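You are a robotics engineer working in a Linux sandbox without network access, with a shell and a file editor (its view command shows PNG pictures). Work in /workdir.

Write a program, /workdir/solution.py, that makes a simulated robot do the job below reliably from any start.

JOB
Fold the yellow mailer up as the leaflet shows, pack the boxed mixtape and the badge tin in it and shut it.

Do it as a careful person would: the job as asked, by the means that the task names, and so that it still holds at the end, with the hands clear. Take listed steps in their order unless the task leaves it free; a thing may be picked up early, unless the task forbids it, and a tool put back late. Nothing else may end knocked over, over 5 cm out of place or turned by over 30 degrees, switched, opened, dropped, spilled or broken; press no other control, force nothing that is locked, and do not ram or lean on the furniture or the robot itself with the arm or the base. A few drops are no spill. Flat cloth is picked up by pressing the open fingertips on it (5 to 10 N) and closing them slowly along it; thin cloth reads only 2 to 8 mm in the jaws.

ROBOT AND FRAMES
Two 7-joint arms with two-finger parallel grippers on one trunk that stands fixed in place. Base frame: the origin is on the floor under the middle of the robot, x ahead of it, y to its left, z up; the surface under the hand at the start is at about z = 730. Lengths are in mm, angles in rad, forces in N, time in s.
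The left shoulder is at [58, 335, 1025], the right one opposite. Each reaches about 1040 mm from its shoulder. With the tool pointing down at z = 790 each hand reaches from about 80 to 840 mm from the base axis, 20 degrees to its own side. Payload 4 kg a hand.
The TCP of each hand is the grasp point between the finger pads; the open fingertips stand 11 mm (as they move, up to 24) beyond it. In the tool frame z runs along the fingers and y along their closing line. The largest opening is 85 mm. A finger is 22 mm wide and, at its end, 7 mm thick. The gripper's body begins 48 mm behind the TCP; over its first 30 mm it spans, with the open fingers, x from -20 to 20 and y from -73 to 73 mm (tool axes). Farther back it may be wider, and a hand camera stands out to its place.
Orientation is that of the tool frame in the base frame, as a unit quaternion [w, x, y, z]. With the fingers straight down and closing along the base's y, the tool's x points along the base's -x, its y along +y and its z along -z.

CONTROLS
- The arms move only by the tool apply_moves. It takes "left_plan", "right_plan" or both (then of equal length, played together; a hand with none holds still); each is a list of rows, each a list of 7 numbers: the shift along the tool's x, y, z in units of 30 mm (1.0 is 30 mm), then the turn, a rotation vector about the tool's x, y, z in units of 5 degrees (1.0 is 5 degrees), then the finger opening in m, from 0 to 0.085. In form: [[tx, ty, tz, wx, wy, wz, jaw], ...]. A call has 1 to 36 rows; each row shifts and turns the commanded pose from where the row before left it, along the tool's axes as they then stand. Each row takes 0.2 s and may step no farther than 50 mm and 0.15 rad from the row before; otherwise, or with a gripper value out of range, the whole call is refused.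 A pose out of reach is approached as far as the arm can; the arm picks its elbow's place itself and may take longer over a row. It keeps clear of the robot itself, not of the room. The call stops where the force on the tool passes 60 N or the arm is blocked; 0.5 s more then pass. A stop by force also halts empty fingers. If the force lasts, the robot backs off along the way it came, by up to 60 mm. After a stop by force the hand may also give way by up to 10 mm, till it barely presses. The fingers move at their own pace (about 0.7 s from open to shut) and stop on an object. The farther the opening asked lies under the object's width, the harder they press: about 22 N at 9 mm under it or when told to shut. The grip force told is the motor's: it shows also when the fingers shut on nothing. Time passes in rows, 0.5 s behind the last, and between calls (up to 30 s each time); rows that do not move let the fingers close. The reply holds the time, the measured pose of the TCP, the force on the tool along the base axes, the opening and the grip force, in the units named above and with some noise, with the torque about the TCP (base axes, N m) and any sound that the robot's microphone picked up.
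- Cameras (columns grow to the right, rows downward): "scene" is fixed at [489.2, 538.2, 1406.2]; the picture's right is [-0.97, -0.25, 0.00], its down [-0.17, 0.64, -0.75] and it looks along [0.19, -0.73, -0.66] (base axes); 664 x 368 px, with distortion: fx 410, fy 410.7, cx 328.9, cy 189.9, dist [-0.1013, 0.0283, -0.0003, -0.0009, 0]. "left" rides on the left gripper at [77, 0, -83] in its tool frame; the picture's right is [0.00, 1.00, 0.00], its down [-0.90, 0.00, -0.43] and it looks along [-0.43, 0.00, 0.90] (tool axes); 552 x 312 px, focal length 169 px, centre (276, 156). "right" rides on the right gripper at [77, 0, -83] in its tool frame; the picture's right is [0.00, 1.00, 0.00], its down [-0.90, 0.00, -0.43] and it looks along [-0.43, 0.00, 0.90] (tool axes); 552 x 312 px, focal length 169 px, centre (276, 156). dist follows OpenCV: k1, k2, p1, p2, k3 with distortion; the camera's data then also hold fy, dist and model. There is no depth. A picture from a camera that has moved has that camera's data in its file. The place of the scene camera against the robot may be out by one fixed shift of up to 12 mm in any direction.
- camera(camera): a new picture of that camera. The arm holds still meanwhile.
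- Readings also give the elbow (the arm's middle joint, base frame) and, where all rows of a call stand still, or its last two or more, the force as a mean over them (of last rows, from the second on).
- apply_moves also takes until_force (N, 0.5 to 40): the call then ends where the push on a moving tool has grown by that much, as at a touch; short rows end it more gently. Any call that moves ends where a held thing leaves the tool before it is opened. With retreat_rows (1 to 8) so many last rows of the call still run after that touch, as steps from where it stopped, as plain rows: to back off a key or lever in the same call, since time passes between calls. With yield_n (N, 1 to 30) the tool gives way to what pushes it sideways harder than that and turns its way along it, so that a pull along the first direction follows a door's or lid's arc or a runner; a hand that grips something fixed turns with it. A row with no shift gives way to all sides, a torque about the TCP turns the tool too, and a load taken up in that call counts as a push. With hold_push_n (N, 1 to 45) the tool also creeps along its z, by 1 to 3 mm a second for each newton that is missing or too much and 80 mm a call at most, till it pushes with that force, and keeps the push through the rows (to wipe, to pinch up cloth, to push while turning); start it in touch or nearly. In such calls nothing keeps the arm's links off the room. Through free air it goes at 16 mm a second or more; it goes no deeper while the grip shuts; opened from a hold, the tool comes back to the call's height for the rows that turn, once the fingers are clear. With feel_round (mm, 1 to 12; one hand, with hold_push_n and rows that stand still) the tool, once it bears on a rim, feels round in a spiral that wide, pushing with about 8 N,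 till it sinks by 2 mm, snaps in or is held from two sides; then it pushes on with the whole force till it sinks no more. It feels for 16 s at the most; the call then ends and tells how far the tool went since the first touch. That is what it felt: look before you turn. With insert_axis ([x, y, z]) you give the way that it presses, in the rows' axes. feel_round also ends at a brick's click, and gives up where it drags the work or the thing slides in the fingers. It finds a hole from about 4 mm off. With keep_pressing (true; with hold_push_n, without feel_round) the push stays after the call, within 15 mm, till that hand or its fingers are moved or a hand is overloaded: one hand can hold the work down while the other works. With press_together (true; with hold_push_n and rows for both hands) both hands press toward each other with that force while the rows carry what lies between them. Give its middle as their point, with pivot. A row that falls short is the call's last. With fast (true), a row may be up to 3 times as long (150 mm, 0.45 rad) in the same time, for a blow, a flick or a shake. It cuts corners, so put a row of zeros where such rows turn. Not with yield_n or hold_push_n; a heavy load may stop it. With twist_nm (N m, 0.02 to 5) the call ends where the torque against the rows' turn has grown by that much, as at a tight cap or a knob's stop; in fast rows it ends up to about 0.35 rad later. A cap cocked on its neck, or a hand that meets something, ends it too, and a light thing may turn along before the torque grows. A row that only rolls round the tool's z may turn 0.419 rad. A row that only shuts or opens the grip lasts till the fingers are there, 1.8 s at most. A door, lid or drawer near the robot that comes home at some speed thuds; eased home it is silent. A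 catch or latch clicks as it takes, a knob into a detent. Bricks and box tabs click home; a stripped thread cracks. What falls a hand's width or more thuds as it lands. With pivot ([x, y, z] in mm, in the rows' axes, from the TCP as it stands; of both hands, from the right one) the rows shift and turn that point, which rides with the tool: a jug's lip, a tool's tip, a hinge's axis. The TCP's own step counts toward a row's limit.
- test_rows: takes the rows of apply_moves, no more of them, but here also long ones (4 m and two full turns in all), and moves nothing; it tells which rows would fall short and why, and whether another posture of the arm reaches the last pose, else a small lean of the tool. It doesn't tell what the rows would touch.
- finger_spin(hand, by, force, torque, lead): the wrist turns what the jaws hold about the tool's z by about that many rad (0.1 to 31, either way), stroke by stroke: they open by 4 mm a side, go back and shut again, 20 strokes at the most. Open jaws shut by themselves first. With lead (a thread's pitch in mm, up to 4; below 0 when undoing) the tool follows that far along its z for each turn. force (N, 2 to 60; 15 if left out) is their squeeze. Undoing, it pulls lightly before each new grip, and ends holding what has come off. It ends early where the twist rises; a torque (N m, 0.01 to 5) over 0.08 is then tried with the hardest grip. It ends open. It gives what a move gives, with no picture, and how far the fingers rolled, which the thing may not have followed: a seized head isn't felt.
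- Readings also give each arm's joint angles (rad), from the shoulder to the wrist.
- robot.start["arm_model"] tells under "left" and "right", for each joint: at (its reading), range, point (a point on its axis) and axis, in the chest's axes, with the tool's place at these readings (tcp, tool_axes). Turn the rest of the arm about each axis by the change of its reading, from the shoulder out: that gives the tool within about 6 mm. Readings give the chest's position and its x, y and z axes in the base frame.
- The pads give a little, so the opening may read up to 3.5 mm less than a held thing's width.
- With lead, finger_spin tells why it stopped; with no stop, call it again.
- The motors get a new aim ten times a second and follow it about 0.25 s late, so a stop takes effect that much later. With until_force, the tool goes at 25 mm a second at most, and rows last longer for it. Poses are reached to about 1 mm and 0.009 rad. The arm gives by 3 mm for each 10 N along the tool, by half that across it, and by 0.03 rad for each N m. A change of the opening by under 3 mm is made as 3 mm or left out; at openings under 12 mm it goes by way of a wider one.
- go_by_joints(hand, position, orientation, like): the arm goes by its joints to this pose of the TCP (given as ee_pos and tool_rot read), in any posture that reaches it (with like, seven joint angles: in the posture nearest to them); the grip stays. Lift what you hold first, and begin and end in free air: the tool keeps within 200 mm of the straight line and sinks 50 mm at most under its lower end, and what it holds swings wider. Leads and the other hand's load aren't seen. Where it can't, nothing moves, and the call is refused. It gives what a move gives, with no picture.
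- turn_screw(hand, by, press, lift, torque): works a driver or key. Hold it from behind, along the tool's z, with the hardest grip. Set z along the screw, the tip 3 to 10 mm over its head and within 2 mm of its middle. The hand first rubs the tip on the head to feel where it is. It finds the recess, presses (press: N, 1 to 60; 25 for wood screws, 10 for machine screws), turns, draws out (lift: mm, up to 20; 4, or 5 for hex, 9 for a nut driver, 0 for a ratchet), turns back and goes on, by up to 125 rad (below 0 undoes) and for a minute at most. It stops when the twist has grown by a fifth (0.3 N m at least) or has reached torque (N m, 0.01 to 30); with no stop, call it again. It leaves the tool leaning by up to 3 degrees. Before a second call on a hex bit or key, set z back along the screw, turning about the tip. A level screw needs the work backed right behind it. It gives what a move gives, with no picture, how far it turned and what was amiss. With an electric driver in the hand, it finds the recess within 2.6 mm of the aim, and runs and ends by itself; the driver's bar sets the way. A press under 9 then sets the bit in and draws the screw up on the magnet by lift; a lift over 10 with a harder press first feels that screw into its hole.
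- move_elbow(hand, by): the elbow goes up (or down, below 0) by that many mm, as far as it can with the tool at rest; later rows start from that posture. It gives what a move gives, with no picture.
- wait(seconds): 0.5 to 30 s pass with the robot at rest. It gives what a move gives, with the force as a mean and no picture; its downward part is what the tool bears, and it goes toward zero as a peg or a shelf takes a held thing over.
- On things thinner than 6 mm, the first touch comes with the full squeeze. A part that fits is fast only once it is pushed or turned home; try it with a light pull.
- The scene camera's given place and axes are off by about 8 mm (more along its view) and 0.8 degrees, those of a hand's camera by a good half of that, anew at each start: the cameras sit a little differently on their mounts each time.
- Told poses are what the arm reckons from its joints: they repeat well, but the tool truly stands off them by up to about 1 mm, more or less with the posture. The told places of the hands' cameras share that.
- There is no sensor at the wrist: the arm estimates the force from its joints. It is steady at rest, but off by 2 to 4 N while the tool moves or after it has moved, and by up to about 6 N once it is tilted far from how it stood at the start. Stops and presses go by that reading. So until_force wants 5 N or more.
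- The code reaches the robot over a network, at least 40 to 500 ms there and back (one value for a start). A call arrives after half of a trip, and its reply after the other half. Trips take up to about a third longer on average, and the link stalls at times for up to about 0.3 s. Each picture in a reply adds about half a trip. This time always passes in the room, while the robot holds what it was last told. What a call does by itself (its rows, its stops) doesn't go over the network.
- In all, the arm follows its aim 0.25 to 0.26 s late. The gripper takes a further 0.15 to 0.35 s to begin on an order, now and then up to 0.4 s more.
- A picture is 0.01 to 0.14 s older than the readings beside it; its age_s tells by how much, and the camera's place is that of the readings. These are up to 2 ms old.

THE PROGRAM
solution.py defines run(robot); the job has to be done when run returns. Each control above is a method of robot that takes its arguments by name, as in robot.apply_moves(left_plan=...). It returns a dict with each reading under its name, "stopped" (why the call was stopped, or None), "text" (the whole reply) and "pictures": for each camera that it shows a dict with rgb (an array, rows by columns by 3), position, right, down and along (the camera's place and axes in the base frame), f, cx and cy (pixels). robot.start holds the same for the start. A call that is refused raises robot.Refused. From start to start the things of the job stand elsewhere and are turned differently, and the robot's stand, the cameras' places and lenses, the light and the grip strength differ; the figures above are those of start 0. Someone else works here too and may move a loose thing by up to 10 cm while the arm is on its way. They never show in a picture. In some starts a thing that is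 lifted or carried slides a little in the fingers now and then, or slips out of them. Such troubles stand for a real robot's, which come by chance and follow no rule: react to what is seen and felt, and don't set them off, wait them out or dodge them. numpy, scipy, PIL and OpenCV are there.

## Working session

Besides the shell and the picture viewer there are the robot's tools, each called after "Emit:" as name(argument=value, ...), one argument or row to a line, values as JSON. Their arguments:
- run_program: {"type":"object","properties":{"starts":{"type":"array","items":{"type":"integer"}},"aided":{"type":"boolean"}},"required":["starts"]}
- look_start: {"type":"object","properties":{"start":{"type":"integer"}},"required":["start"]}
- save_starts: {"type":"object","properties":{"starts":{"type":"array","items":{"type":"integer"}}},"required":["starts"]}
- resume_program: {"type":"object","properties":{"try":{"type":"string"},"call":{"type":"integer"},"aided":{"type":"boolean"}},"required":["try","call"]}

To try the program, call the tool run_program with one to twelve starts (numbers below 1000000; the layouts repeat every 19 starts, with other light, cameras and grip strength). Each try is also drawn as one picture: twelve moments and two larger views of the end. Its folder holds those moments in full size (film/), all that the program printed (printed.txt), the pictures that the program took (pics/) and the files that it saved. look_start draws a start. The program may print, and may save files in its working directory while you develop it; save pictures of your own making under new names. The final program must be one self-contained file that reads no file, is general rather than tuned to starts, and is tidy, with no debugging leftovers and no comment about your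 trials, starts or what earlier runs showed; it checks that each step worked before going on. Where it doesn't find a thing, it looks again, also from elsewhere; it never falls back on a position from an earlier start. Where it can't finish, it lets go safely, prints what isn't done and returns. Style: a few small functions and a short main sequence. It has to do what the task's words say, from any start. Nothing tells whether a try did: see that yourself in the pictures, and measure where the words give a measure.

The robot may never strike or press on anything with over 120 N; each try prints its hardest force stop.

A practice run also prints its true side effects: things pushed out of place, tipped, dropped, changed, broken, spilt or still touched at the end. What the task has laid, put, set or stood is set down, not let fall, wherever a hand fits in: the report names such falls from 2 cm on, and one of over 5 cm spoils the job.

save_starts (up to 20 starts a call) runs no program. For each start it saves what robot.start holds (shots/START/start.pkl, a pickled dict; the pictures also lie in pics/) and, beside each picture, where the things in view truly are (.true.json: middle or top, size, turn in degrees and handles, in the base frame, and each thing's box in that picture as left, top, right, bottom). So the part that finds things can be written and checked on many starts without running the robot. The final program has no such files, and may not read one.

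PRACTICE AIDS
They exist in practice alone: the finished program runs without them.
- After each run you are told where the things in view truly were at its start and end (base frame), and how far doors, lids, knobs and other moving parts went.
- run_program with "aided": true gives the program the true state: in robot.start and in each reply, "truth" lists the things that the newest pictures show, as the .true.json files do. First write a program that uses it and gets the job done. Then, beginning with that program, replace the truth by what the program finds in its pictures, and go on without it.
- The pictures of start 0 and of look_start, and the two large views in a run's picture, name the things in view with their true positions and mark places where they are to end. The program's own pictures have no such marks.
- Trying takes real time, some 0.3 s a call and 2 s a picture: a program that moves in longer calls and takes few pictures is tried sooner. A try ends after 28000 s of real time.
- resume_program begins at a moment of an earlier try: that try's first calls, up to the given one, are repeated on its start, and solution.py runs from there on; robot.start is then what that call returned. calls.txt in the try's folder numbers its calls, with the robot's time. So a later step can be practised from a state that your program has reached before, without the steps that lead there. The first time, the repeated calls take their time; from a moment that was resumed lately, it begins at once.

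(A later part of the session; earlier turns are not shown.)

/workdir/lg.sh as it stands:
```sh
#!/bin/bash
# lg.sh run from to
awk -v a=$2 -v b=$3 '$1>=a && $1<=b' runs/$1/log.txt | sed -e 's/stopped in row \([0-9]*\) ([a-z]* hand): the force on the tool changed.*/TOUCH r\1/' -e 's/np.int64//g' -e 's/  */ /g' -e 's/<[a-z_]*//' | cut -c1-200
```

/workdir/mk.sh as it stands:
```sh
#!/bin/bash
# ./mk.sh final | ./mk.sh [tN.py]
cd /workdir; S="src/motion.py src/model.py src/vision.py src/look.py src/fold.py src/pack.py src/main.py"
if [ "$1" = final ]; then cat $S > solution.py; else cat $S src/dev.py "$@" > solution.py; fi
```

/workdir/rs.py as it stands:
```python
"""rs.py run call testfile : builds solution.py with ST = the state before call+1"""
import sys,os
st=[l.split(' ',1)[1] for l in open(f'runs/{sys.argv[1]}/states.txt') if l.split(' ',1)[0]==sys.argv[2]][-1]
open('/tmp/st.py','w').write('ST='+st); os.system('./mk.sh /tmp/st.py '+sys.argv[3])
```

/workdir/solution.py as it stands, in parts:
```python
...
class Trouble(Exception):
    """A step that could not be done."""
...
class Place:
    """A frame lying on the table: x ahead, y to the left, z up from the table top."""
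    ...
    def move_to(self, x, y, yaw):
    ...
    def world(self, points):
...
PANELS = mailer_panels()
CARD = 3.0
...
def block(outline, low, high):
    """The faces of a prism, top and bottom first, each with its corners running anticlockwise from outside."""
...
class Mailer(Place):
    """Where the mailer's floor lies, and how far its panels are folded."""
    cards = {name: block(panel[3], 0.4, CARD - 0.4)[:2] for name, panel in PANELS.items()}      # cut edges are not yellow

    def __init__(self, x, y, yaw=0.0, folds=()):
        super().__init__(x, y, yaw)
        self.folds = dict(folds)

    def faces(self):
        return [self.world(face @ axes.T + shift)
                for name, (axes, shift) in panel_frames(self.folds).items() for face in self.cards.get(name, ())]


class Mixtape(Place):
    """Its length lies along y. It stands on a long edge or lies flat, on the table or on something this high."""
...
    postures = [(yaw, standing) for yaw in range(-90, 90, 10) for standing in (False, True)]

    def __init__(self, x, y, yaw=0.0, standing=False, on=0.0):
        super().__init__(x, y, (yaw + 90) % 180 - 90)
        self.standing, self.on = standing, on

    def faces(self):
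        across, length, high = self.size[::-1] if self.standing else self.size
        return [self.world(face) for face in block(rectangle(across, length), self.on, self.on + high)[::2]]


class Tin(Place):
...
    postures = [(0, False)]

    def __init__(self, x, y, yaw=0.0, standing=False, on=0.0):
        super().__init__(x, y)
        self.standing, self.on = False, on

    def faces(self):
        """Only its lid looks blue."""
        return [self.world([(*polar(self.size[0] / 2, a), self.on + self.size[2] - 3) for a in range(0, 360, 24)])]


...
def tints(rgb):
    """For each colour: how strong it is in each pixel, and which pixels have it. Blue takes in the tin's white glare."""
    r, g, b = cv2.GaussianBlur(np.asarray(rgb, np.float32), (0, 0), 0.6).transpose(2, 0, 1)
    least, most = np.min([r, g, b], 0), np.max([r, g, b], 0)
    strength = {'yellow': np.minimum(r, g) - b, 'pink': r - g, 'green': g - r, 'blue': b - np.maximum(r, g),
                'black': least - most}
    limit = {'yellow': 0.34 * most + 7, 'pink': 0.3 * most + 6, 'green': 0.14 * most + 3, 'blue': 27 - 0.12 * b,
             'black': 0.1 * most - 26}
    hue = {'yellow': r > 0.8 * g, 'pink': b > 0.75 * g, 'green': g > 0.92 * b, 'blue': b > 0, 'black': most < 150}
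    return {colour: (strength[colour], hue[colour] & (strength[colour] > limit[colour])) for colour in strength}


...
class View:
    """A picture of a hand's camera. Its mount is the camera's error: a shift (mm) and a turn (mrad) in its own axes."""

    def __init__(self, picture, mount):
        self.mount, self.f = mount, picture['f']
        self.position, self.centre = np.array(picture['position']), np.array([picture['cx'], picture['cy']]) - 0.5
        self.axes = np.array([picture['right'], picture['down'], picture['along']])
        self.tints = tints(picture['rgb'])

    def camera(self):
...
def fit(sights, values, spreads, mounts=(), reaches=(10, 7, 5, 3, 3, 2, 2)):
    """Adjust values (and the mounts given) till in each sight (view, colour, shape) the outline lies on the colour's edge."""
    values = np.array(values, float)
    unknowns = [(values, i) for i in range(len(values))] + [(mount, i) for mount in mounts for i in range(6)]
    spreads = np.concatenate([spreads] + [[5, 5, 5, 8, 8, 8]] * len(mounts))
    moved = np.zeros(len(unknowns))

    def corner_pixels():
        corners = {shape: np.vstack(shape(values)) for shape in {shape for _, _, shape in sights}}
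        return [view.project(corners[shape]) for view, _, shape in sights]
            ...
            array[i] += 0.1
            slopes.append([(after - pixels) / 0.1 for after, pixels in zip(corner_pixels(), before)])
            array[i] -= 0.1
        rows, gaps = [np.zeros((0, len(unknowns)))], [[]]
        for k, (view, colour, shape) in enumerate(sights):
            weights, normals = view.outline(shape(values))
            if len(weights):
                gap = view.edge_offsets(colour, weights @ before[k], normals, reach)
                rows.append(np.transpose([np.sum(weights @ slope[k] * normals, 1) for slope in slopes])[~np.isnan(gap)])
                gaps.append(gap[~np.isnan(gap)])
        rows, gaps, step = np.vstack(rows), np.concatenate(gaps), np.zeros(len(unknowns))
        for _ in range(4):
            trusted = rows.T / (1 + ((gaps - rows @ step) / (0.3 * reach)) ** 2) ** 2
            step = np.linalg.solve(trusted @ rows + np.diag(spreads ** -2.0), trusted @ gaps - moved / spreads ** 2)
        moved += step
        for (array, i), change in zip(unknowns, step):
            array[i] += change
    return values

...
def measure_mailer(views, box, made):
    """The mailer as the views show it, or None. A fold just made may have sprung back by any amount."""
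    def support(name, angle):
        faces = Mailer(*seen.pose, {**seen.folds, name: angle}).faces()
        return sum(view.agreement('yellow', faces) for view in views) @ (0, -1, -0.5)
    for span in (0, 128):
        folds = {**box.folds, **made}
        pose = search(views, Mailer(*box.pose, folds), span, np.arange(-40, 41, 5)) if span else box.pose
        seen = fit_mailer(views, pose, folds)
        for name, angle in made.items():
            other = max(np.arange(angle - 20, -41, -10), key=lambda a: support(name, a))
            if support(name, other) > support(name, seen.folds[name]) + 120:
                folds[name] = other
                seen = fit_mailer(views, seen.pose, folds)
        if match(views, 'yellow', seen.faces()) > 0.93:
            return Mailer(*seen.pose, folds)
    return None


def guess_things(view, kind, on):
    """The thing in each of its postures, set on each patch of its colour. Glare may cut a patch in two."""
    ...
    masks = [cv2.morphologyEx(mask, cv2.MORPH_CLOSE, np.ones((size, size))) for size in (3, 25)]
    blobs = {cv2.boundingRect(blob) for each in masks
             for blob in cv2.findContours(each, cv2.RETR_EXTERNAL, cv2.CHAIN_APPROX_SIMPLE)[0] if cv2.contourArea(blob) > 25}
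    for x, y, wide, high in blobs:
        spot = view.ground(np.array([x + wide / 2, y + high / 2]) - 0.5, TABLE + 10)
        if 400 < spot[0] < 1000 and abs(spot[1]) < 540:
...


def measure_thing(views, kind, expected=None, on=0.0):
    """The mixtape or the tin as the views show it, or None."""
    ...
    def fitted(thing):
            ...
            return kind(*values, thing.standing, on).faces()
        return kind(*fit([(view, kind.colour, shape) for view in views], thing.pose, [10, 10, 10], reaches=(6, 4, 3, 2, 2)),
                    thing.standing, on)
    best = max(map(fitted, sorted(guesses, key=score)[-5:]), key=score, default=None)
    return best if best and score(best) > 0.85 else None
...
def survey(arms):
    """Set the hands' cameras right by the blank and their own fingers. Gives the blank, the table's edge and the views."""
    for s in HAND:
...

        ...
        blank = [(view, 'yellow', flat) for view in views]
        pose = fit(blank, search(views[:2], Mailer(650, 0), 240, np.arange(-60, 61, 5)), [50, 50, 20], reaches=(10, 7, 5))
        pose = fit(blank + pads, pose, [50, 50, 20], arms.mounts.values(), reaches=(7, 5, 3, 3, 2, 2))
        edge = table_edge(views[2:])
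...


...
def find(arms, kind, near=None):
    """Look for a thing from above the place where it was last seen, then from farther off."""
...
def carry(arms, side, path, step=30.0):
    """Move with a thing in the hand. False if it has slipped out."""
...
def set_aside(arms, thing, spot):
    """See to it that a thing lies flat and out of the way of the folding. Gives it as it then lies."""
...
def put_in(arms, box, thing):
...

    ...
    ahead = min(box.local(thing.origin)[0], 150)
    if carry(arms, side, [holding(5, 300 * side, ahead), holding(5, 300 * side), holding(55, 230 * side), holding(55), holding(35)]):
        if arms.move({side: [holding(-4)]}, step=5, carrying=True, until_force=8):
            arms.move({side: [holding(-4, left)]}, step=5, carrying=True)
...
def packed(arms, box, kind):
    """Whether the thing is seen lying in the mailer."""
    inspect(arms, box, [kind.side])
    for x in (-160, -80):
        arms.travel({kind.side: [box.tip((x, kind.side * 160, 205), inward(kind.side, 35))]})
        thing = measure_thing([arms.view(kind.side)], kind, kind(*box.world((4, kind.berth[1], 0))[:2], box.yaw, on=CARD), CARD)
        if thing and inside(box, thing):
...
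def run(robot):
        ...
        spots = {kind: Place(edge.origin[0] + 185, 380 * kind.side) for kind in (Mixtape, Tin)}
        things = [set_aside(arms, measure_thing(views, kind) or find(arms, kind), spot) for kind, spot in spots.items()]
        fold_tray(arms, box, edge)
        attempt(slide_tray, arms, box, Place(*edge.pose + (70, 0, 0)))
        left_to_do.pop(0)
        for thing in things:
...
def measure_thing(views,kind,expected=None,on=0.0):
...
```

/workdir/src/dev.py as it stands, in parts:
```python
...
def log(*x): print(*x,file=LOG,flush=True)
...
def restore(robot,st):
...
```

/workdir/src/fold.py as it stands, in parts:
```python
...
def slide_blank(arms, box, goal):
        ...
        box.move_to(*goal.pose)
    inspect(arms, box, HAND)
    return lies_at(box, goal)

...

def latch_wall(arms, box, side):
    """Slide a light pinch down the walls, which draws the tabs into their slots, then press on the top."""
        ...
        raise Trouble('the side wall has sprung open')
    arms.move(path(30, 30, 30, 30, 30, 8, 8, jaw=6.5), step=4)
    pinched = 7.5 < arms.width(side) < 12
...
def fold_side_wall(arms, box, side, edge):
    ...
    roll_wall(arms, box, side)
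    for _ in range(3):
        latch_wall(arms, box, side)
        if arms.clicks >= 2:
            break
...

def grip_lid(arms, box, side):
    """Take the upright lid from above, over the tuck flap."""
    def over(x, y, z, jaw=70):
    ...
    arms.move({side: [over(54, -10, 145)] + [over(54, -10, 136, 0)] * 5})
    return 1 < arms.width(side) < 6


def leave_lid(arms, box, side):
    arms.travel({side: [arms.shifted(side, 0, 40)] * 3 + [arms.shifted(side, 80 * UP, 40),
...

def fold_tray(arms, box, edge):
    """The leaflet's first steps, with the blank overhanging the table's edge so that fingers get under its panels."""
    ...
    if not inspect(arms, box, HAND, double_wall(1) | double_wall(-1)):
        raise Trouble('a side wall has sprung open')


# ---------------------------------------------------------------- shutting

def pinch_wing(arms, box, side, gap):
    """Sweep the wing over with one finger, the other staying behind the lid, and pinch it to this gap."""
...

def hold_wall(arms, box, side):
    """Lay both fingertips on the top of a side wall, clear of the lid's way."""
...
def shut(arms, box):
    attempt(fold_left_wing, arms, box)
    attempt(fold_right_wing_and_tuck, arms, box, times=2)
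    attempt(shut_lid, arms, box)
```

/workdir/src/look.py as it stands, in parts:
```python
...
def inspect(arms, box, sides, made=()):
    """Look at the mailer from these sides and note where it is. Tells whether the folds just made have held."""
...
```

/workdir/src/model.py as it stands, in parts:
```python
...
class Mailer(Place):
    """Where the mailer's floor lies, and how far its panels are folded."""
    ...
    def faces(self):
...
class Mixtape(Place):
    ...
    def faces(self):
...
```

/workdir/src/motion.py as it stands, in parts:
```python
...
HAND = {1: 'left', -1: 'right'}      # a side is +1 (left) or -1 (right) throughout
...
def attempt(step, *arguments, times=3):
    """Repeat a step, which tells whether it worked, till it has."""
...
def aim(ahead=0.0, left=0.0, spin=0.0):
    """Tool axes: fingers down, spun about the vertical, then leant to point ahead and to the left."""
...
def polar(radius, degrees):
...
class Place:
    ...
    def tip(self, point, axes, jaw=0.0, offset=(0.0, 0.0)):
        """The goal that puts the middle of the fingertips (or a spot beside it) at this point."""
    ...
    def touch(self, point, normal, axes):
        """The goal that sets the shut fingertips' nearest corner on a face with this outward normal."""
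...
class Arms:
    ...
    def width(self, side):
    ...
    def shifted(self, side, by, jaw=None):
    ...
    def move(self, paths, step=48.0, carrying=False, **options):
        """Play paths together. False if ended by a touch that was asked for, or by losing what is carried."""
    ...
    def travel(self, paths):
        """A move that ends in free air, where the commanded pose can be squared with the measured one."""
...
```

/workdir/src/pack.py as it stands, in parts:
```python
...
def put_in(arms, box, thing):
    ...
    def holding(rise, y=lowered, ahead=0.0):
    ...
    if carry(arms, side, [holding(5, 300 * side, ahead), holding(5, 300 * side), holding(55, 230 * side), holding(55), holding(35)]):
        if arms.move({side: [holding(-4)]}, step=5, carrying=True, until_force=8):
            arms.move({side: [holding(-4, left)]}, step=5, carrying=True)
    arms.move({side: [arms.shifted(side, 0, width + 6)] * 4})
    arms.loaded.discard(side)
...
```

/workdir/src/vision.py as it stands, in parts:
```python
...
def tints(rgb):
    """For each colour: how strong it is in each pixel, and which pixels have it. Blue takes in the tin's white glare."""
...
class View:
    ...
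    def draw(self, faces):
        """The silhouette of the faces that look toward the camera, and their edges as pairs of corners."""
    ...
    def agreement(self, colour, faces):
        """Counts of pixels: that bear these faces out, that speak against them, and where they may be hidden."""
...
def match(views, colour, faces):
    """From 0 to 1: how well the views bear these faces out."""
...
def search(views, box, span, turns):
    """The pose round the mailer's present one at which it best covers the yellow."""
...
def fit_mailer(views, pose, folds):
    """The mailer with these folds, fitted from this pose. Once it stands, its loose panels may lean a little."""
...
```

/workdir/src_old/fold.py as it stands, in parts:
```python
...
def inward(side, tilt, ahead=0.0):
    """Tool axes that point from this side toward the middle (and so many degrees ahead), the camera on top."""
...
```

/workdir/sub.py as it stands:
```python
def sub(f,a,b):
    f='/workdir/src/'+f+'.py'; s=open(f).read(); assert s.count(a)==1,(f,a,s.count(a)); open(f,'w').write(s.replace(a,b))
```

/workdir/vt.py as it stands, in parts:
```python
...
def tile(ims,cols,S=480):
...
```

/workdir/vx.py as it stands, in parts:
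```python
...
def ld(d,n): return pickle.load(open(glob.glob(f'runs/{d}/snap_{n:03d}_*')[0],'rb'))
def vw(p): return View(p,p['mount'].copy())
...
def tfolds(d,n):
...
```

```bash
cd /workdir && cp -r src src_053 && python - <<'E'
from sub import sub
s=open('src/fold.py').read()
a=s.index('def pinch_wing'); b=s.index('def hold_wall')
s=s[:a]+'''def beside_lid(box, side, x, y, jaw):
    return box.tip((x, side * y, 112), inward(side, 75), jaw)


def come_beside(arms, box, side, x):
    arms.travel({side: [box.tip((0, side * 190, 180), inward(side, 50), 44), beside_lid(box, side, x, 160, 44)]})


def holds_card(arms, side):
    return 1 < arms.width(side) < 6


def fold_tuck(arms, box):
    """The right hand holds the lid by its edge while the left bends the tuck flap far over."""
    axes = inward(1, 10)

    def behind(angle, into=0.0):
        normal = polar(1.0, angle)
        x, z = polar(30, 90 + angle) + (1.5 - into) * normal
        return box.touch((53 + x, -40, 153.5 + z), (normal[0], 0, normal[1]), axes)
    come_beside(arms, box, -1, 54)
    arms.move({-1: [beside_lid(box, -1, 54, 76, 44)] + [beside_lid(box, -1, 54, 76, 0)] * 5})
    if holds_card(arms, -1):
        arms.travel({1: [box.tip((0, 40, 220), axes), box.tip((75, -40, 215), axes), behind(0, -10)]})
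        arms.move({1: [behind(a, 1 + a / 40) for a in (*range(0, 141, 20), 140, 140)]}, step=14)
        arms.travel({1: [behind(a) for a in (120, 100, 80, 60)] + [box.tip((30, 0, 205), axes)]})
    arms.travel({-1: [arms.shifted(-1, 0, 30)] * 3 + [beside_lid(box, -1, 54, 170, 44)]})
    return inspect(arms, box, HAND, {'tuck': 70})


def fold_wing(arms, box, side):
    """The other hand holds the tuck flap. One finger sweeps the wing over, the second stays behind the lid to pinch it."""
    def on_tuck(out, jaw=44):
        x, z = polar(out, 160)
        return box.tip((53 + x, 0, 153.5 + z), aim(ahead=70, spin=-90 * side), jaw)

    def behind(angle):
        y, x = polar(24, -angle) + polar(4.5, 90 - angle)
        return beside_lid(box, side, 79.5 + x, 92 + y, 44)
    arms.travel({-side: [on_tuck(90), on_tuck(60)]})
    arms.move({-side: [on_tuck(12)] + [on_tuck(12, 0)] * 5})
    if holds_card(arms, -side):
        come_beside(arms, box, side, 100)
        arms.move({side: [behind(a) for a in (-25, *range(0, 141, 20))] + [beside_lid(box, side, 51, 68, 8)] * 6})
        arms.travel({side: [beside_lid(box, side, 48, 70, 30)] * 3 + [beside_lid(box, side, 45, 170, 50)]})
    arms.travel({-side: [arms.shifted(-side, 0, 30)] * 3 + [on_tuck(90)]})
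    return inspect(arms, box, HAND, {('wing', side): 92})


'''+s[b:]
open('src/fold.py','w').write(s)
sub('fold',"""    attempt(fold_left_wing, arms, box)
    attempt(fold_right_wing_and_tuck, arms, box, times=2)
""","""    attempt(fold_tuck, arms, box)
    for side in HAND:
        attempt(fold_wing, arms, box, side)
""")
sub('fold',"""    return 1 < arms.width(side) < 6


def leave_lid""","""    return holds_card(arms, side)


def leave_lid""")
sub('pack',"""        if arms.move({side: [holding(-4)]}, step=5, carrying=True, until_force=8):
            arms.move({side: [holding(-4, left)]}, step=5, carrying=True)
""","""        arms.move({side: [holding(-4)]}, step=5, carrying=True, until_force=8)
        arms.move({side: [arms.shifted(side, (left - lowered) * box.axes[:, 1])]}, step=5, carrying=True)
""")
E
grep -n "grip_lid<fold_left" runs/053_start0/log.txt | head -1
cat > t14.py <<'E'
def run(robot):
    arms,box,edge=restore(robot,ST)
    shut(arms,box)
E
```

```text
159:167 331s grip_lid<fold_left_wing l z205 w0.0 F[0 1 0] r z191 w70.5 F[ 0 -1 -1]  
```

```bash
cd /workdir && python rs.py 053_start0 166 t14.py
```

```text
(no output)
```

Emit:
resume_program(
  try="runs/053_start0",
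  call=166,
  aided=true,
)

```text
start 0: the program ran to its end; ended at 415 s after 41 calls; force stops 0; side effects: none; picture: runs/054_start0/film.png
truly, at the start (base frame, mm): yellow mailer middle [620.0, -14.0, 731.0], turned -109.0 degrees; boxed mixtape middle [807.0, 185.0, 764.0], turned -126.0 degrees; yellow mailer inside top [624.0, -15.0, 733.0], turned -109.0 degrees; badge tin middle [719.0, -310.0, 740.0], turned -57.0 degrees; yellow mailer right inner wall middle [561.0, -188.0, 731.0], turned to 0.0 degrees (shut 90.0, open 0.0); yellow mailer right wall top middle [570.0, -162.0, 731.0], turned to 0.0 degrees (shut 90.0, open 0.0); yellow mailer right front ear middle [509.0, -106.0, 731.0], turned to -0.0 degrees (shut 90.0, open 0.0); yellow mailer right outer wall middle [579.0, -135.0, 731.0], turned to 0.0 degrees (shut 90.0, open 0.0); yellow mailer right back ear middle [653.0, -154.0, 731.0], turned to 0.0 degrees (shut 90.0, open 0.0); yellow mailer left front ear middle [587.0, 126.0, 731.0], turned to -0.0 degrees (shut 90.0, open 0.0); yellow mailer front wall middle [547.0, 11.0, 731.0], turned to 0.0 degrees (shut 90.0, open 0.0); yellow mailer right lid wing middle [731.0, -167.0, 731.0], turned to 0.0 degrees (shut 90.0, open 0.0); yellow mailer left inner wall middle [679.0, 160.0, 731.0], turned to 0.0 degrees (shut 90.0, open 0.0); yellow mailer left wall top middle [670.0, 134.0, 731.0], turned to 0.0 degrees (shut 90.0, open 0.0); yellow mailer left outer wall middle [661.0, 107.0, 731.0], turned to 0.0 degrees (shut 90.0, open 0.0); yellow mailer back wall middle [693.0, -39.0, 731.0], turned to -0.0 degrees (shut 90.0, open 0.0)
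truly, at the end (base frame, mm): yellow mailer inside top [567.0, -2.0, 733.0], turned -90.0 degrees; yellow mailer left wall top middle [563.0, 98.0, 780.0], turned to 91.8 degrees (shut 90.0, open 0.0); yellow mailer right wall top middle [562.0, -102.0, 780.0], turned to 92.6 degrees (shut 90.0, open 0.0); yellow mailer left lid wing middle [563.0, 89.0, 761.0], turned to 91.8 degrees (shut 90.0, open 0.0); yellow mailer left outer wall middle [563.0, 101.0, 756.0], turned to 89.4 degrees (shut 90.0, open 0.0); yellow mailer right lid wing middle [562.0, -94.0, 761.0], turned to 90.8 degrees (shut 90.0, open 0.0); yellow mailer right outer wall middle [562.0, -106.0, 756.0], turned to 89.4 degrees (shut 90.0, open 0.0); yellow mailer left inner wall middle [563.0, 94.0, 756.0], turned to 87.4 degrees (shut 90.0, open 0.0); yellow mailer right inner wall middle [562.0, -98.0, 756.0], turned to 86.6 degrees (shut 90.0, open 0.0); yellow mailer front wall middle [510.0, -2.0, 756.0], turned to 89.0 degrees (shut 90.0, open 0.0); yellow mailer tuck flap middle [513.0, -2.0, 756.0], turned to 89.0 degrees (shut 90.0, open 0.0); yellow mailer lid middle [563.0, -2.0, 779.0], turned to 90.5 degrees (shut 90.0, open 0.0); yellow mailer back wall middle [614.0, -2.0, 756.0], turned to 91.5 degrees (shut 90.0, open 0.0)
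truly, parts that move: yellow mailer right inner wall turns from 90 (shut) to 0 (open) degrees: 0 at the start, 0 to 109.2 on the way, 86.6 at the end; yellow mailer right wall top turns from 90 (shut) to 0 (open) degrees: 0 at the start, -0.1 to 94.1 on the way, 92.6 at the end; yellow mailer right front ear turns from 90 (shut) to 0 (open) degrees: -0 at the start, -61.8 to 166.2 on the way, 89.4 at the end; yellow mailer right outer wall turns from 90 (shut) to 0 (open) degrees: 0 at the start, 0 to 90.6 on the way, 89.4 at the end; yellow mailer right back ear turns from 90 (shut) to 0 (open) degrees: 0 at the start, -50.7 to 160.9 on the way, 89.5 at the end; yellow mailer left front ear turns from 90 (shut) to 0 (open) degrees: -0 at the start, -61.8 to 168.9 on the way, 89.4 at the end; yellow mailer front wall turns from 90 (shut) to 0 (open) degrees: 0 at the start, -1.1 to 155.7 on the way, 89 at the end; yellow mailer right lid wing turns from 90 (shut) to 0 (open) degrees: 0 at the start, 0 to 167.4 on the way, 90.8 at the end
```

```bash
cd /workdir && ./lg.sh 054_start0 0 70 | grep -v "inspect l"
```

```text
1 330s come_beside l z205 w0.0 F[-1 1 -1] r z113 w43.6 F[-2 1 -3] 
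2 333s fold_tuck l z205 w0.0 F[-1 0 -1] r z113 w3.2 F[-2 2 -2] 
3 335s fold_tuck l z183 w0.0 F[0 0 1] r z113 w2.9 F[-1 2 -1] 
4 338s fold_tuck l z134 w0.0 F[-3 0 7] r z113 w3.2 F[ 0 1 -2] 
5 340s fold_tuck l z204 w0.0 F[0 2 1] r z113 w2.9 F[-1 0 -2] 
6 342s fold_tuck l z205 w0.0 F[ 0 -1 1] r z112 w43.9 F[-1 2 -4] 
9 BOX inspect [557.9 -0.7 0.5] moved [ 0.4 -1.1 0.2] m0.936 err [-1.4 1.3 0.3] {'front': 90, 'LFe': 89, 'Linner': 87, 'Louter': 89, 'Lwall top': 92, 'RBe': 89, 'Rinner': 87, 'Router': 89, 'Rwall top':
10 350s fold_wing l z205 w0.0 F[0 1 0] r z175 w43.9 F[ 2 1 -2] 
11 352s fold_wing l z205 w0.0 F[0 1 1] r z158 w3.2 F[ 2 0 -4] 
12 354s come_beside l z112 w44.5 F[1 1 0] r z158 w3.2 F[ 2 1 -3] 
13 359s fold_wing l z112 w6.0 F[0 4 0] r z158 w3.2 F[ 3 -1 -2] 
14 361s fold_wing l z112 w50.4 F[0 1 0] r z158 w3.2 F[ 3 1 -2] 
15 363s fold_wing l z112 w50.4 F[1 1 2] r z185 w43.9 F[ 3 0 -2] 
18 BOX inspect [559. -1.5 1.8] moved [ 1.1 -0.8 1.3] m0.937 err [-1.1 1.4 0.1] {'LBe': 89, 'Lwing': 92}
19 372s fold_wing l z174 w43.9 F[0 0 1] r z205 w0.0 F[-1 1 -2] 
20 374s fold_wing l z157 w2.9 F[1 0 0] r z205 w0.0 F[-1 0 -2] 
21 377s come_beside l z157 w2.9 F[2 0 0] r z111 w44.5 F[-1 1 -3] 
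22 380s fold_wing l z157 w3.2 F[2 4 0] r z112 w8.1 F[-2 -1 -3] 
23 383s fold_wing l z157 w3.2 F[ 2 1 -1] r z112 w50.8 F[-2 2 -2] 
24 386s fold_wing l z184 w43.9 F[1 0 1] r z112 w50.8 F[-1 2 -2] 
27 BOX inspect [561. -1.2 -0.3] moved [ 2. 0.3 -2.1] m0.919 err [-1.3 1.1 -0.1] {'Rwing': 91}
28 392s hold_wall l z206 w0.0 F[-1 1 0] r z73 w50.4 F[-1 2 -3] 
29 394s hold_wall l z206 w0.0 F[-1 1 0] r z62 w50.4 F[ 0 0 -2] TOUCH r5
30 395s hold_wall l z206 w0.0 F[-1 1 0] r z62 w50.8 F[-3 -4 34] 
32 BOX inspect [561. -2.4 -0.1] moved [-0.1 -1.2 0.2] m0.908 err [-1.4 0.1 0.2] {'back': 90}
33 400s shut_lid l z147 w36.0 F[ 0 -1 -1] r z62 w50.8 F[-2 -4 36] 
34 405s shut_lid l z69 w38.7 F[-4 1 10] r z62 w50.8 F[-2 -4 36] 
35 407s shut_lid l z64 w36.0 F[2 1 1] r z62 w50.8 F[-3 -4 36] stopped in row 4 (left hand): the held thing left the tool; the commanded pose is now the measured one 
36 409s shut_lid l z43 w36.4 F[2 0 4] r z62 w50.8 F[-2 -4 36] 
37 410s shut_lid l z114 w36.0 F[0 0 0] r z62 w50.8 F[-2 -3 36] 
38 411s leave_wall l z114 w36.0 F[0 1 1] r z99 w50.4 F[-1 2 -2] 
41 BOX inspect [560.8 -1.1 -0.1] moved [-0.2 1.3 -0. ] m0.996 err [-1.9 0.9 0.1] {'tuck flap': 89}
```

```bash
cd /workdir && cat > ag.py <<'E'
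from vx import *
d=sys.argv[1]; ims=[]
for n in map(int,sys.argv[2:]):
    p=ld(d,n); v=vw(p)
    st=eval([l.split(' ',1)[1] for l in open(f'runs/{d}/states.txt') if int(l.split(' ',1)[0])>n][1 if 0 else 0])
    F=dict(st['box'][1]); F.update({k:(a if k!=('x') else a) for k,a in tfolds(d,n).items() if k[0] in('wing',) or k in('tuck','lid')})
    m=fit_mailer([v],st['box'][0],F); faces=m.faces()
    print(n,v.agreement('yellow',faces),'%.3f'%match([v],'yellow',faces),m.pose)
    model, seen = v.draw(faces)[0], v.tints['yellow'][1]
    near = cv2.connectedComponents((model | seen).astype(np.uint8))[1]
    stray = np.isin(near, np.unique(near[model > 0])) & (cv2.dilate(model, np.ones((3, 3))) == 0)
    missing, bare = ~seen & (cv2.erode(model, np.ones((3, 3))) > 0), v.tints['green'][1]
    im=np.array(p['rgb'])[:,:,::-1].copy(); im[stray]=(0,0,255); im[missing&bare]=(255,0,255)
    ys,xs=np.nonzero(model); ims.append(im[max(ys.min()-40,0):ys.max()+25,max(xs.min()-40,0):xs.max()+40])
tile(ims,len(ims),400)
E
python ag.py 054_start0 26 27 32
```

```text
26 [11467     8  3417] 0.998 [560.52  -2.56  -0.01]
27 [13284     5  3489] 0.999 [561.61  -0.96  -0.45]
32 [11166   890  3709] 0.925 [560.94  -5.14  -0.06]
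```

View /workdir/v/a.png

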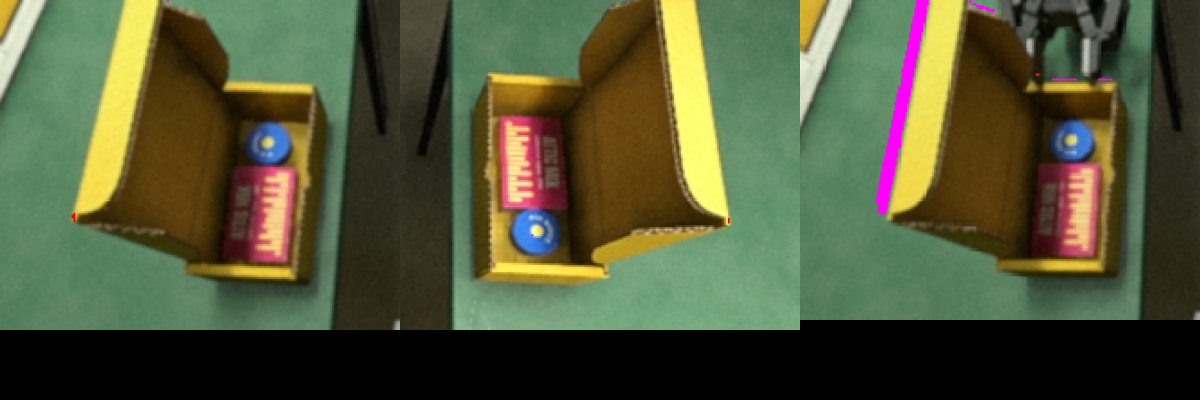

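```bash
cd /workdir && grep -H "left the tool" runs/04[4-9]*/log.txt runs/05*/log.txt | awk '{print $3}' | sort | uniq -c; python - <<'E'
import glob,re
for f in sorted(glob.glob('runs/05[13]*/log.txt')+glob.glob('runs/048*/log.txt')):
    L=open(f).read().split('\n'); out=[]
    for l in L:
        m=re.search(r'moved \[\s*(\S+)\s+(\S+)\s+(\S+)\s*\]',l)
        if m and max(abs(float(m[1])),abs(float(m[2])))>6.5 or m and abs(float(m[3]))>3: out.append('%s %s'%(l.split()[0]+l.split()[2][7:],m.groups()))
        if 'BOX' in l and 'None' in l: out.append(l.split()[0]+' boxNone')
    c=lambda k: sum(k in l for l in L)
    print(f[5:-8],'slide',c(' slide_blank<')//1,'ears',c(' fold_ears<')//4,'close',c(' close_on<'),'drag',c(' drag<'),'latch',c(' latch_wall')//6,'tray',c(' grip_lid<slide'),out)
E
```

```text
      1 fold_side_wall<fold_tray
      4 latch_wall<fold_side_wall
      3 pinch_wing<fold_left_wing
     13 shut_lid<shut
048_start12 slide 5 ears 2 close 9 drag 4 latch 0 tray 2 ["43<fold_back_wall ('-5.1', '-2.9', '-3.8')"]
048_start18 slide 5 ears 2 close 9 drag 4 latch 0 tray 2 ["43<fold_back_wall ('-3.', '-0.3', '-3.1')"]
048_start2 slide 5 ears 2 close 9 drag 4 latch 0 tray 2 ["97<fold_tray ('-13.2', '-118.8', '6.2')"]
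048_start3 slide 5 ears 2 close 9 drag 0 latch 0 tray 2 ["97<fold_tray ('-12.8', '-119.3', '6.')", '125 boxNone', '133 boxNone', '163 boxNone']
051_start10 slide 5 ears 2 close 9 drag 4 latch 2 tray 2 []
051_start11 slide 0 ears 0 close 0 drag 0 latch 0 tray 0 []
051_start18 slide 5 ears 2 close 9 drag 4 latch 2 tray 2 ["43<fold_back_wall ('-2.8', '-0.4', '-3.4')"]
051_start2 slide 5 ears 2 close 3 drag 0 latch 4 tray 0 ["115<fold_tray ('-12.2', '-119.6', '6.9')"]
051_start3 slide 5 ears 2 close 9 drag 4 latch 2 tray 2 []
051_start5 slide 5 ears 2 close 9 drag 4 latch 2 tray 2 ["43<fold_back_wall ('-2.4', '-1.4', '-3.1')", "53<fold_front_wall ('5.5', '-3.4', '3.3')"]
051_start6 slide 5 ears 2 close 9 drag 4 latch 2 tray 2 ["53<fold_front_wall ('4.', '-3.8', '3.6')", "196<fold_right_wing_and_tuck ('-1.5', '6.7', '0.9')"]
051_start8 slide 5 ears 2 close 9 drag 4 latch 2 tray 2 ["202<fold_right_wing_and_tuck ('-2.1', '6.8', '1.1')"]
053_start0 slide 5 ears 2 close 9 drag 0 latch 2 tray 2 ["186<fold_right_wing_and_tuck ('-1.5', '9.1', '1.2')"]
053_start1 slide 5 ears 2 close 9 drag 0 latch 2 tray 2 ["43<fold_back_wall ('-3.7', '-0.7', '-3.2')"]
053_start11 slide 5 ears 2 close 9 drag 0 latch 2 tray 2 ["43<fold_back_wall ('-4.2', '-1.3', '-3.9')"]
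053_start13 slide 5 ears 2 close 9 drag 0 latch 2 tray 2 ["43<fold_back_wall ('-2.7', '-1.1', '-3.5')", "196<fold_right_wing_and_tuck ('29.6', '1.3', '0.')"]
053_start2 slide 5 ears 2 close 9 drag 4 latch 2 tray 2 []
053_start4 slide 5 ears 2 close 9 drag 0 latch 2 tray 2 []
053_start7 slide 5 ears 2 close 9 drag 0 latch 2 tray 2 ["43<fold_back_wall ('-5.7', '-1.8', '-3.4')"]
053_start9 slide 5 ears 2 close 9 drag 0 latch 2 tray 2 ["43<fold_back_wall ('-3.1', '-2.1', '-3.3')", "191<fold_right_wing_and_tuck ('-0.7', '7.4', '0.5')"]
```

```bash
cd /workdir && ./lg.sh 053_start13 186 196 | cut -c1-150; grep -h -B2 -A2 "latch_wall.*left the tool" runs/053*/log.txt | sed -e 's/<[a-z_]*//' | cut -c1-150 | head -12;  grep -h -A2 "pinch_wing.*left the tool" runs/05*/log.txt | sed -e 's/<[a-z_]*//' | cut -c1-150 | head -6; grep -h "latch_wall" runs/053*/log.txt | grep -v "w0.0 F.*w0.0\|w2[0-9]" | sed -e 's/.*\([lr] z[0-9]* w9[^]]*]\)/\1/' -e 's/ r z[0-9] w0.0 F[^]]*]//' -e "s/\[('heard', //" | tr '\n' '|'
```

```text
186 366s fold_right_wing_and_tuck l z205 w0.0 F[1 1 0] r z112 w5.9 F[ 0 -6 0] 
187 368s leave_wing l z205 w0.0 F[ 0 -1 -2] r z125 w50.4 F[-1 -4 -1] 
188 370s inspect l z205 w0.0 F[ 2 -1 1] r z204 w0.0 F[ 0 -3 0] 
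190 BOX inspect [555.9 4.3 1.4] moved [-0.5 5.1 0.4] m0.951 err [-2.4 -0.8 0.1] {'tuck': (50)} {'Rwing': 103, 'tuck flap': 70}
191 374s grip_lid l z190 w70.3 F[1 0 2] r z204 w0.0 F[-1 -3 0] 
192 376s grip_lid l z137 w17.1 F[1 1 6] r z204 w0.0 F[-1 -2 0] 
193 379s leave_lid l z216 w0.0 F[ 2 -1 0] r z204 w0.0 F[-1 -3 0] 
194 381s inspect l z205 w0.0 F[ 2 -1 1] r z204 w0.0 F[-2 -2 -1] 
196 BOX inspect [585.6 5.5 1.5] moved [29.6 1.3 0. ] m0.905 err [-2.6 -0.8 -0.2] 
96 221s latch_wall l z64 w24.1 F[0 0 1] r z5 w0.0 F[-4 -3 30]  
97 223s latch_wall l z52 w0.0 F[-8  4 33] r z5 w0.0 F[-4 -3 29]  
98 224s latch_wall l z61 w0.0 F[0 0 0] r z5 w0.0 F[-4 -3 30] stopped in row 1 (left hand): the held thing left the tool; the commanded pose is now the
99 226s fold_side_wall l z81 w0.0 F[1 0 0] r z5 w0.0 F[-4 -3 30]  
100 229s inspect l z205 w0.0 F[ 0  0 -1] r z5 w0.0 F[-3 -3 29]  
--
94 236s latch_wall l z65 w24.5 F[1 0 0] r z5 w0.0 F[-1 -2 30]  
95 239s latch_wall l z52 w0.0 F[-5  4 30] r z5 w0.0 F[ 0 -2 29]  
96 240s latch_wall l z62 w0.0 F[1 0 0] r z5 w0.0 F[-1 -2 30] stopped in row 1 (left hand): the held thing left the tool; the commanded pose is now the
97 242s fold_side_wall l z80 w0.0 F[1 0 0] r z5 w0.0 F[-1 -2 30]  
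98 245s inspect l z205 w0.0 F[ 2 -1 -1] r z5 w0.0 F[-1 -2 30]  
186 350s pinch_wing l z113 w15.1 F[-2  0  2] r z135 w2.9 F[ 1 -2 -1] stopped in row 14 (left hand): the held thing left the tool; the commanded pose i
187 352s leave_wing l z125 w49.9 F[ 0 -1  2] r z135 w2.9 F[ 0  0 -1]  
188 355s leave_lid l z125 w49.9 F[ 0 -1  2] r z215 w0.0 F[ 0  0 -1]  
--
174 338s pinch_wing l z112 w7.7 F[ 3  0 -1] r z136 w2.8 F[-2 -1 -2] stopped in row 14 (left hand): the held thing left the tool; the commanded pose is
175 340s leave_wing l z126 w50.4 F[ 3 -1  1] r z136 w2.8 F[-1  0 -2]  
r z17 w9.6 F[-3 -6 18]  'click, click')]|l z14 w9.6 F[0 0 8]  'click, click')]|r z19 w9.5 F[-3 -6 21]  'click, click')]|l z28 w9.5 F[-7  6 37]  'click, click')]|r z13 w9.5 F[ 0 -2 10]  'click, click')]|l z13 w9.5 F[2 2 8]  'click, click')]|r z27 w9.4 F[-11  -5  36]  'click, click')]|l z28 w9.4 F[-9  9 38]  'click, click')]|r z18 w9.6 F[-2 -3 19]  'click, click')]|l z17 w9.6 F[-3  5 20]  'click, click')]|r z17 w9.6 F[-2 -3 16]  'click, click')]|l z17 w9.6 F[-1  3 17]  'click, click')]|r z17 w9.8 F[-1 -5 16]  'click, click')]|l z19 w9.8 F[-3  5 17]  'click, click')]|r z21 w9.5 F[-3 -5 23]  'click, click')]|l z21 w9.5 F[-2  6 20]  'click, click')]|
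```

```bash
cd /workdir && python - <<'E'
from vx import *
d='053_start13'; V=[vw(ld(d,n)) for n in (189,190)]
st=eval([l.split(' ',1)[1] for l in open(f'runs/{d}/states.txt') if int(l.split(' ',1)[0])==189][0])
F={**st['box'][1],('wing',-1):102,'tuck':70}
m=fit_mailer(V,st['box'][0],F); print(m.pose,{k:round(float(a),1) for k,a in m.folds.items() if k in('back','lid','tuck') or k[0]=='wing'},{k:a for k,a in tfolds(d,190).items() if k in('back','lid','tuck') or k[0]=='wing'})
for a in (80,70,60,50,40,30,0):
    print(a,[v.agreement('yellow',Mailer(*m.pose,{**m.folds,'tuck':a}).faces()) for v in V])
ims=[]
for n,v in zip((189,190),V):
    p=ld(d,n); faces=m.faces(); model, seen = v.draw(faces)[0], v.tints['yellow'][1]
    missing, bare = ~seen & (cv2.erode(model, np.ones((3, 3))) > 0), v.tints['green'][1]
    im=np.array(p['rgb'])[:,:,::-1].copy(); im0=im.copy(); im[missing]=(255,0,255)
    ys,xs=np.nonzero(model); ims+=[i[max(ys.min()-40,0):ys.max()+25,max(xs.min()-40,0):xs.max()+40] for i in (im0,im)]
tile(ims,4,300)
E
```

```text
[556.01   4.25   1.52] {'back': 89.1, ('wing', 1): 92.0, ('wing', -1): 103.3, 'tuck': 69.6, 'lid': 2.0} {('wing', -1): 102.9, ('wing', 1): 93.8, 'back': 89.4, 'lid': -1.5, 'tuck': 70.5}
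80 [array([12996,    35,  3109]), array([13146,   207,  3163])]
70 [array([13004,     9,  3089]), array([13146,   221,  3163])]
60 [array([12979,    38,  3089]), array([13146,   225,  3163])]
50 [array([12972,    37,  3089]), array([13146,     8,  3132])]
40 [array([13003,   485,  3156]), array([13146,  1039,  3163])]
30 [array([13007,  1822,  3157]), array([13146,  2257,  3163])]
0 [array([13009,  5312,  3257]), array([13146,  5470,  3163])]
```

View /workdir/v/a.png

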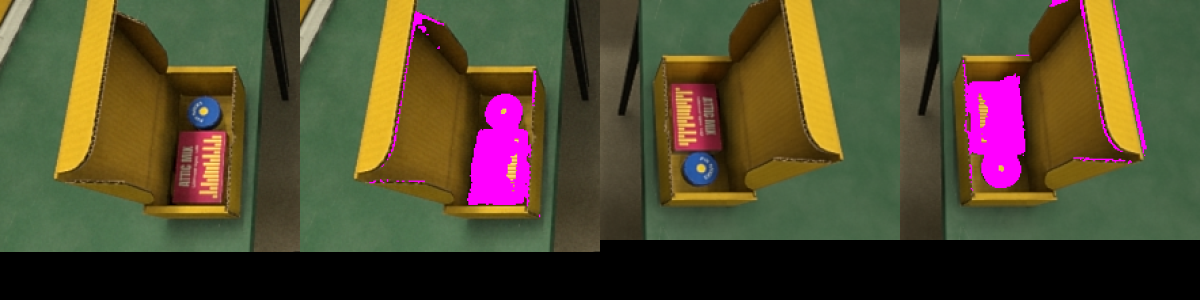

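```bash
cd /workdir && python - <<'E'
from sub import sub
sub('vision',"np.arange(angle - 20, -41, -10)","np.arange(angle - 30, -41, -10)")
sub('fold',"def latch_wall(arms, box, side):","def latch_wall(arms, box, side, pinch):")
sub('fold',"jaw=6.5), step=4)","jaw=pinch), step=4)")
sub('fold',"""    for _ in range(3):
        latch_wall(arms, box, side)
""","""    for pinch in (6.5, 8.0, 5.0):
        latch_wall(arms, box, side, pinch)
""")
s=open('src/fold.py').read()
a=s.index('def grip_lid'); b=s.index('def fold_tray')
s=s[:a]+'''def holds_card(arms, side):
    return 1 < arms.width(side) < 6


def slide_tray(arms, box, goal):
    """Take the upright lid from above and slide the tray to where it stands wholly on the table."""
    def over(place, z, jaw, x=54, y=-10):
        return place.tip((x, y, z), inward(1, 0), jaw)
    arms.travel({1: [over(box, 220, 70, 0, 140), over(box, 220, 70), over(box, 190, 70)]})
    arms.move({1: [over(box, 145, 70)] + [over(box, 136, 0)] * 5})
    if holds_card(arms, 1):
        arms.move({1: [over(goal, 136, 0)]}, step=15)
        box.move_to(*goal.pose)
    arms.travel({1: [over(box, 136, 40)] * 3 + [over(box, 216, 40), over(box, 216, 0, y=190)]})
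    inspect(arms, box, HAND)
    return np.all(np.abs(box.pose - goal.pose) < (14, 35, 10))


'''+s[b:]
a=s.rindex('def holds_card'); b=s.index('def fold_tuck')
s=s[:a]+s[b:]
open('src/fold.py','w').write(s)
sub('fold','''    inspect(arms, box, HAND)
    if not''','''xx''') if False else None
sub('fold','''    """The other hand holds the tuck flap. One finger sweeps the wing over, the second stays behind the lid to pinch it."""''',
'''    """While the other hand holds the tuck flap, sweep the wing over with one finger and pinch it against the lid."""''')
sub('fold',"""        raise Trouble('a side wall has sprung open')
""","""        raise Trouble('a side wall has sprung open')
    attempt(slide_tray, arms, box, Place(*edge.pose + (70, 0, 0)))
""")
sub('main',"""        attempt(slide_tray, arms, box, Place(*edge.pose + (70, 0, 0)))
""","")
sub('main',"""        things = [set_aside(arms, measure_thing(views, kind) or find(arms, kind), spot) for kind, spot in spots.items()]
""","""        things = [set_aside(arms, measure_thing(views, kind) or find(arms, kind), spots[kind]) for kind in spots]
""")
sub('model',"""    cards = {name: block(panel[3], 0.4, CARD - 0.4)[:2] for name, panel in PANELS.items()}      # cut edges are not yellow
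""","""    cards = {name: block(panel[3], 0.4, CARD - 0.4)[:2] for name, panel in PANELS.items()}   # cut edges are not yellow
""")
sub('model',"""    name, colour, side, size, berth = 'mixtape', 'pink', 1, (69.0, 109.0, 17.0), (28, 28)
""","""    name, colour, side, size = 'mixtape', 'pink', 1, (69.0, 109.0, 17.0)
    berth = 28, 28      # along the mailer's y: where it is lowered, and where it is left
""")
sub('model',"""    name, colour, side, size, berth = 'badge tin', 'blue', -1, (50.0, 50.0, 21.0), (-60, -52)
""","""    name, colour, side, size = 'badge tin', 'blue', -1, (50.0, 50.0, 21.0)
    berth = -61, -53
""")
sub('vision','''"""For each colour: how strong it is in each pixel, and which pixels have it. Blue takes in the tin's white glare."""''','''"""For each colour: its strength in each pixel, and which pixels have it. Blue takes in the tin's white glare."""''')
sub('vision','''"""A picture of a hand's camera. Its mount is the camera's error: a shift (mm) and a turn (mrad) in its own axes."""''','''"""A picture of a hand's camera. Its mount is the camera's error: a shift (mm) and a turn (mrad) in its axes."""''')
sub('vision','''"""Adjust values (and the mounts given) till in each sight (view, colour, shape) the outline lies on the colour's edge."""''','''"""Adjust values and mounts till in each sight (view, colour, shape) the outline lies on the colour's edge."""''')
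sub('vision',"""                rows.append(np.transpose([np.sum(weights @ slope[k] * normals, 1) for slope in slopes])[~np.isnan(gap)])
                gaps.append(gap[~np.isnan(gap)])
""","""                found = ~np.isnan(gap)
                rows.append(np.transpose([np.sum(weights @ slope[k] * normals, 1) for slope in slopes])[found])
                gaps.append(gap[found])
""")
sub('vision',"""    blobs = {cv2.boundingRect(blob) for each in masks
             for blob in cv2.findContours(each, cv2.RETR_EXTERNAL, cv2.CHAIN_APPROX_SIMPLE)[0] if cv2.contourArea(blob) > 25}
    for x, y, wide, high in blobs:
""","""    blobs = [blob for each in masks for blob in cv2.findContours(each, cv2.RETR_EXTERNAL, cv2.CHAIN_APPROX_SIMPLE)[0]]
    for x, y, wide, high in {cv2.boundingRect(blob) for blob in blobs if cv2.contourArea(blob) > 25}:
""")
sub('vision',"""        return kind(*fit([(view, kind.colour, shape) for view in views], thing.pose, [10, 10, 10], reaches=(6, 4, 3, 2, 2)),
                    thing.standing, on)
""","""        pose = fit([(view, kind.colour, shape) for view in views], thing.pose, [10, 10, 10], reaches=(6, 4, 3, 2, 2))
        return kind(*pose, thing.standing, on)
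""")
sub('look','''"""Set the hands' cameras right by the blank and their own fingers. Gives the blank, the table's edge and the views."""''','''"""Set the hands' cameras right by the blank and their fingers. Gives the blank, the table's edge and the views."""''')
sub('look',"""        pose = fit(blank, search(views[:2], Mailer(650, 0), 240, np.arange(-60, 61, 5)), [50, 50, 20], reaches=(10, 7, 5))
""","""        pose = search(views[:2], Mailer(650, 0), 240, np.arange(-60, 61, 5))
        pose = fit(blank, pose, [50, 50, 20], reaches=(10, 7, 5))
""")
sub('pack',"""    if carry(arms, side, [holding(5, 300 * side, ahead), holding(5, 300 * side), holding(55, 230 * side), holding(55), holding(35)]):
""","""    path = [holding(5, 300 * side, ahead), holding(5, 300 * side), holding(55, 230 * side), holding(55), holding(35)]
    if carry(arms, side, path):
""")
sub('pack',"""    inspect(arms, box, [kind.side])
    for x in""","""    inspect(arms, box, [kind.side])
    expected = kind(*box.world((4, kind.berth[1], 0))[:2], box.yaw, on=CARD)
    for x in""")
sub('pack',"kind, kind(*box.world((4, kind.berth[1], 0))[:2], box.yaw, on=CARD), CARD)","kind, expected, CARD)")
E
./mk.sh final; awk 'length>120{print FILENAME": "FNR": "length}' solution.py; python -m pyflakes solution.py 2>&1 | head; wc -l solution.py; ./mk.sh; cat > sm.py <<'E'
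import glob,re,sys
for f in sorted(sum([glob.glob(f'runs/{a}*/log.txt') for a in sys.argv[1:]],[])):
    L=open(f).read().split('\n'); out=[]
    for l in L:
        m=re.search(r'moved \[\s*(\S+)\s+(\S+)\s+(\S+)\s*\]',l)
        if m and (max(abs(float(m[1])),abs(float(m[2])))>7 or abs(float(m[3]))>4.5): out.append('%s %s'%(l.split()[0]+l.split()[2][7:],' '.join(m.groups())))
        if 'BOX' in l and 'None' in l: out.append(l.split()[0]+' boxNone')
        if 'BOX' in l and re.search(r': \(?(np\.)?int64|: np',l): out.append(l.split()[0]+' sprung')
        if 'THING' in l and 'None (' in l: out.append(l.split()[0]+' thingNone')
        if 'left the tool' in l and re.search('put_in|close_on|lay_down',l): out.append(l.split()[0]+' SLIP')
    c=lambda k: sum(k in l for l in L)
    print(f[5:-8],'slide',c(' slide_blank<')//4,'ears',c(' fold_ears<')//4,'close',c(' close_on<'),'drag',c(' drag<'),'latch',c(' latch_wall')//6,'click',c('heard'),'shut',c(' shut_lid<'),out)
E
```

```text
python3.13: No module named pyflakes
1105 solution.py
```

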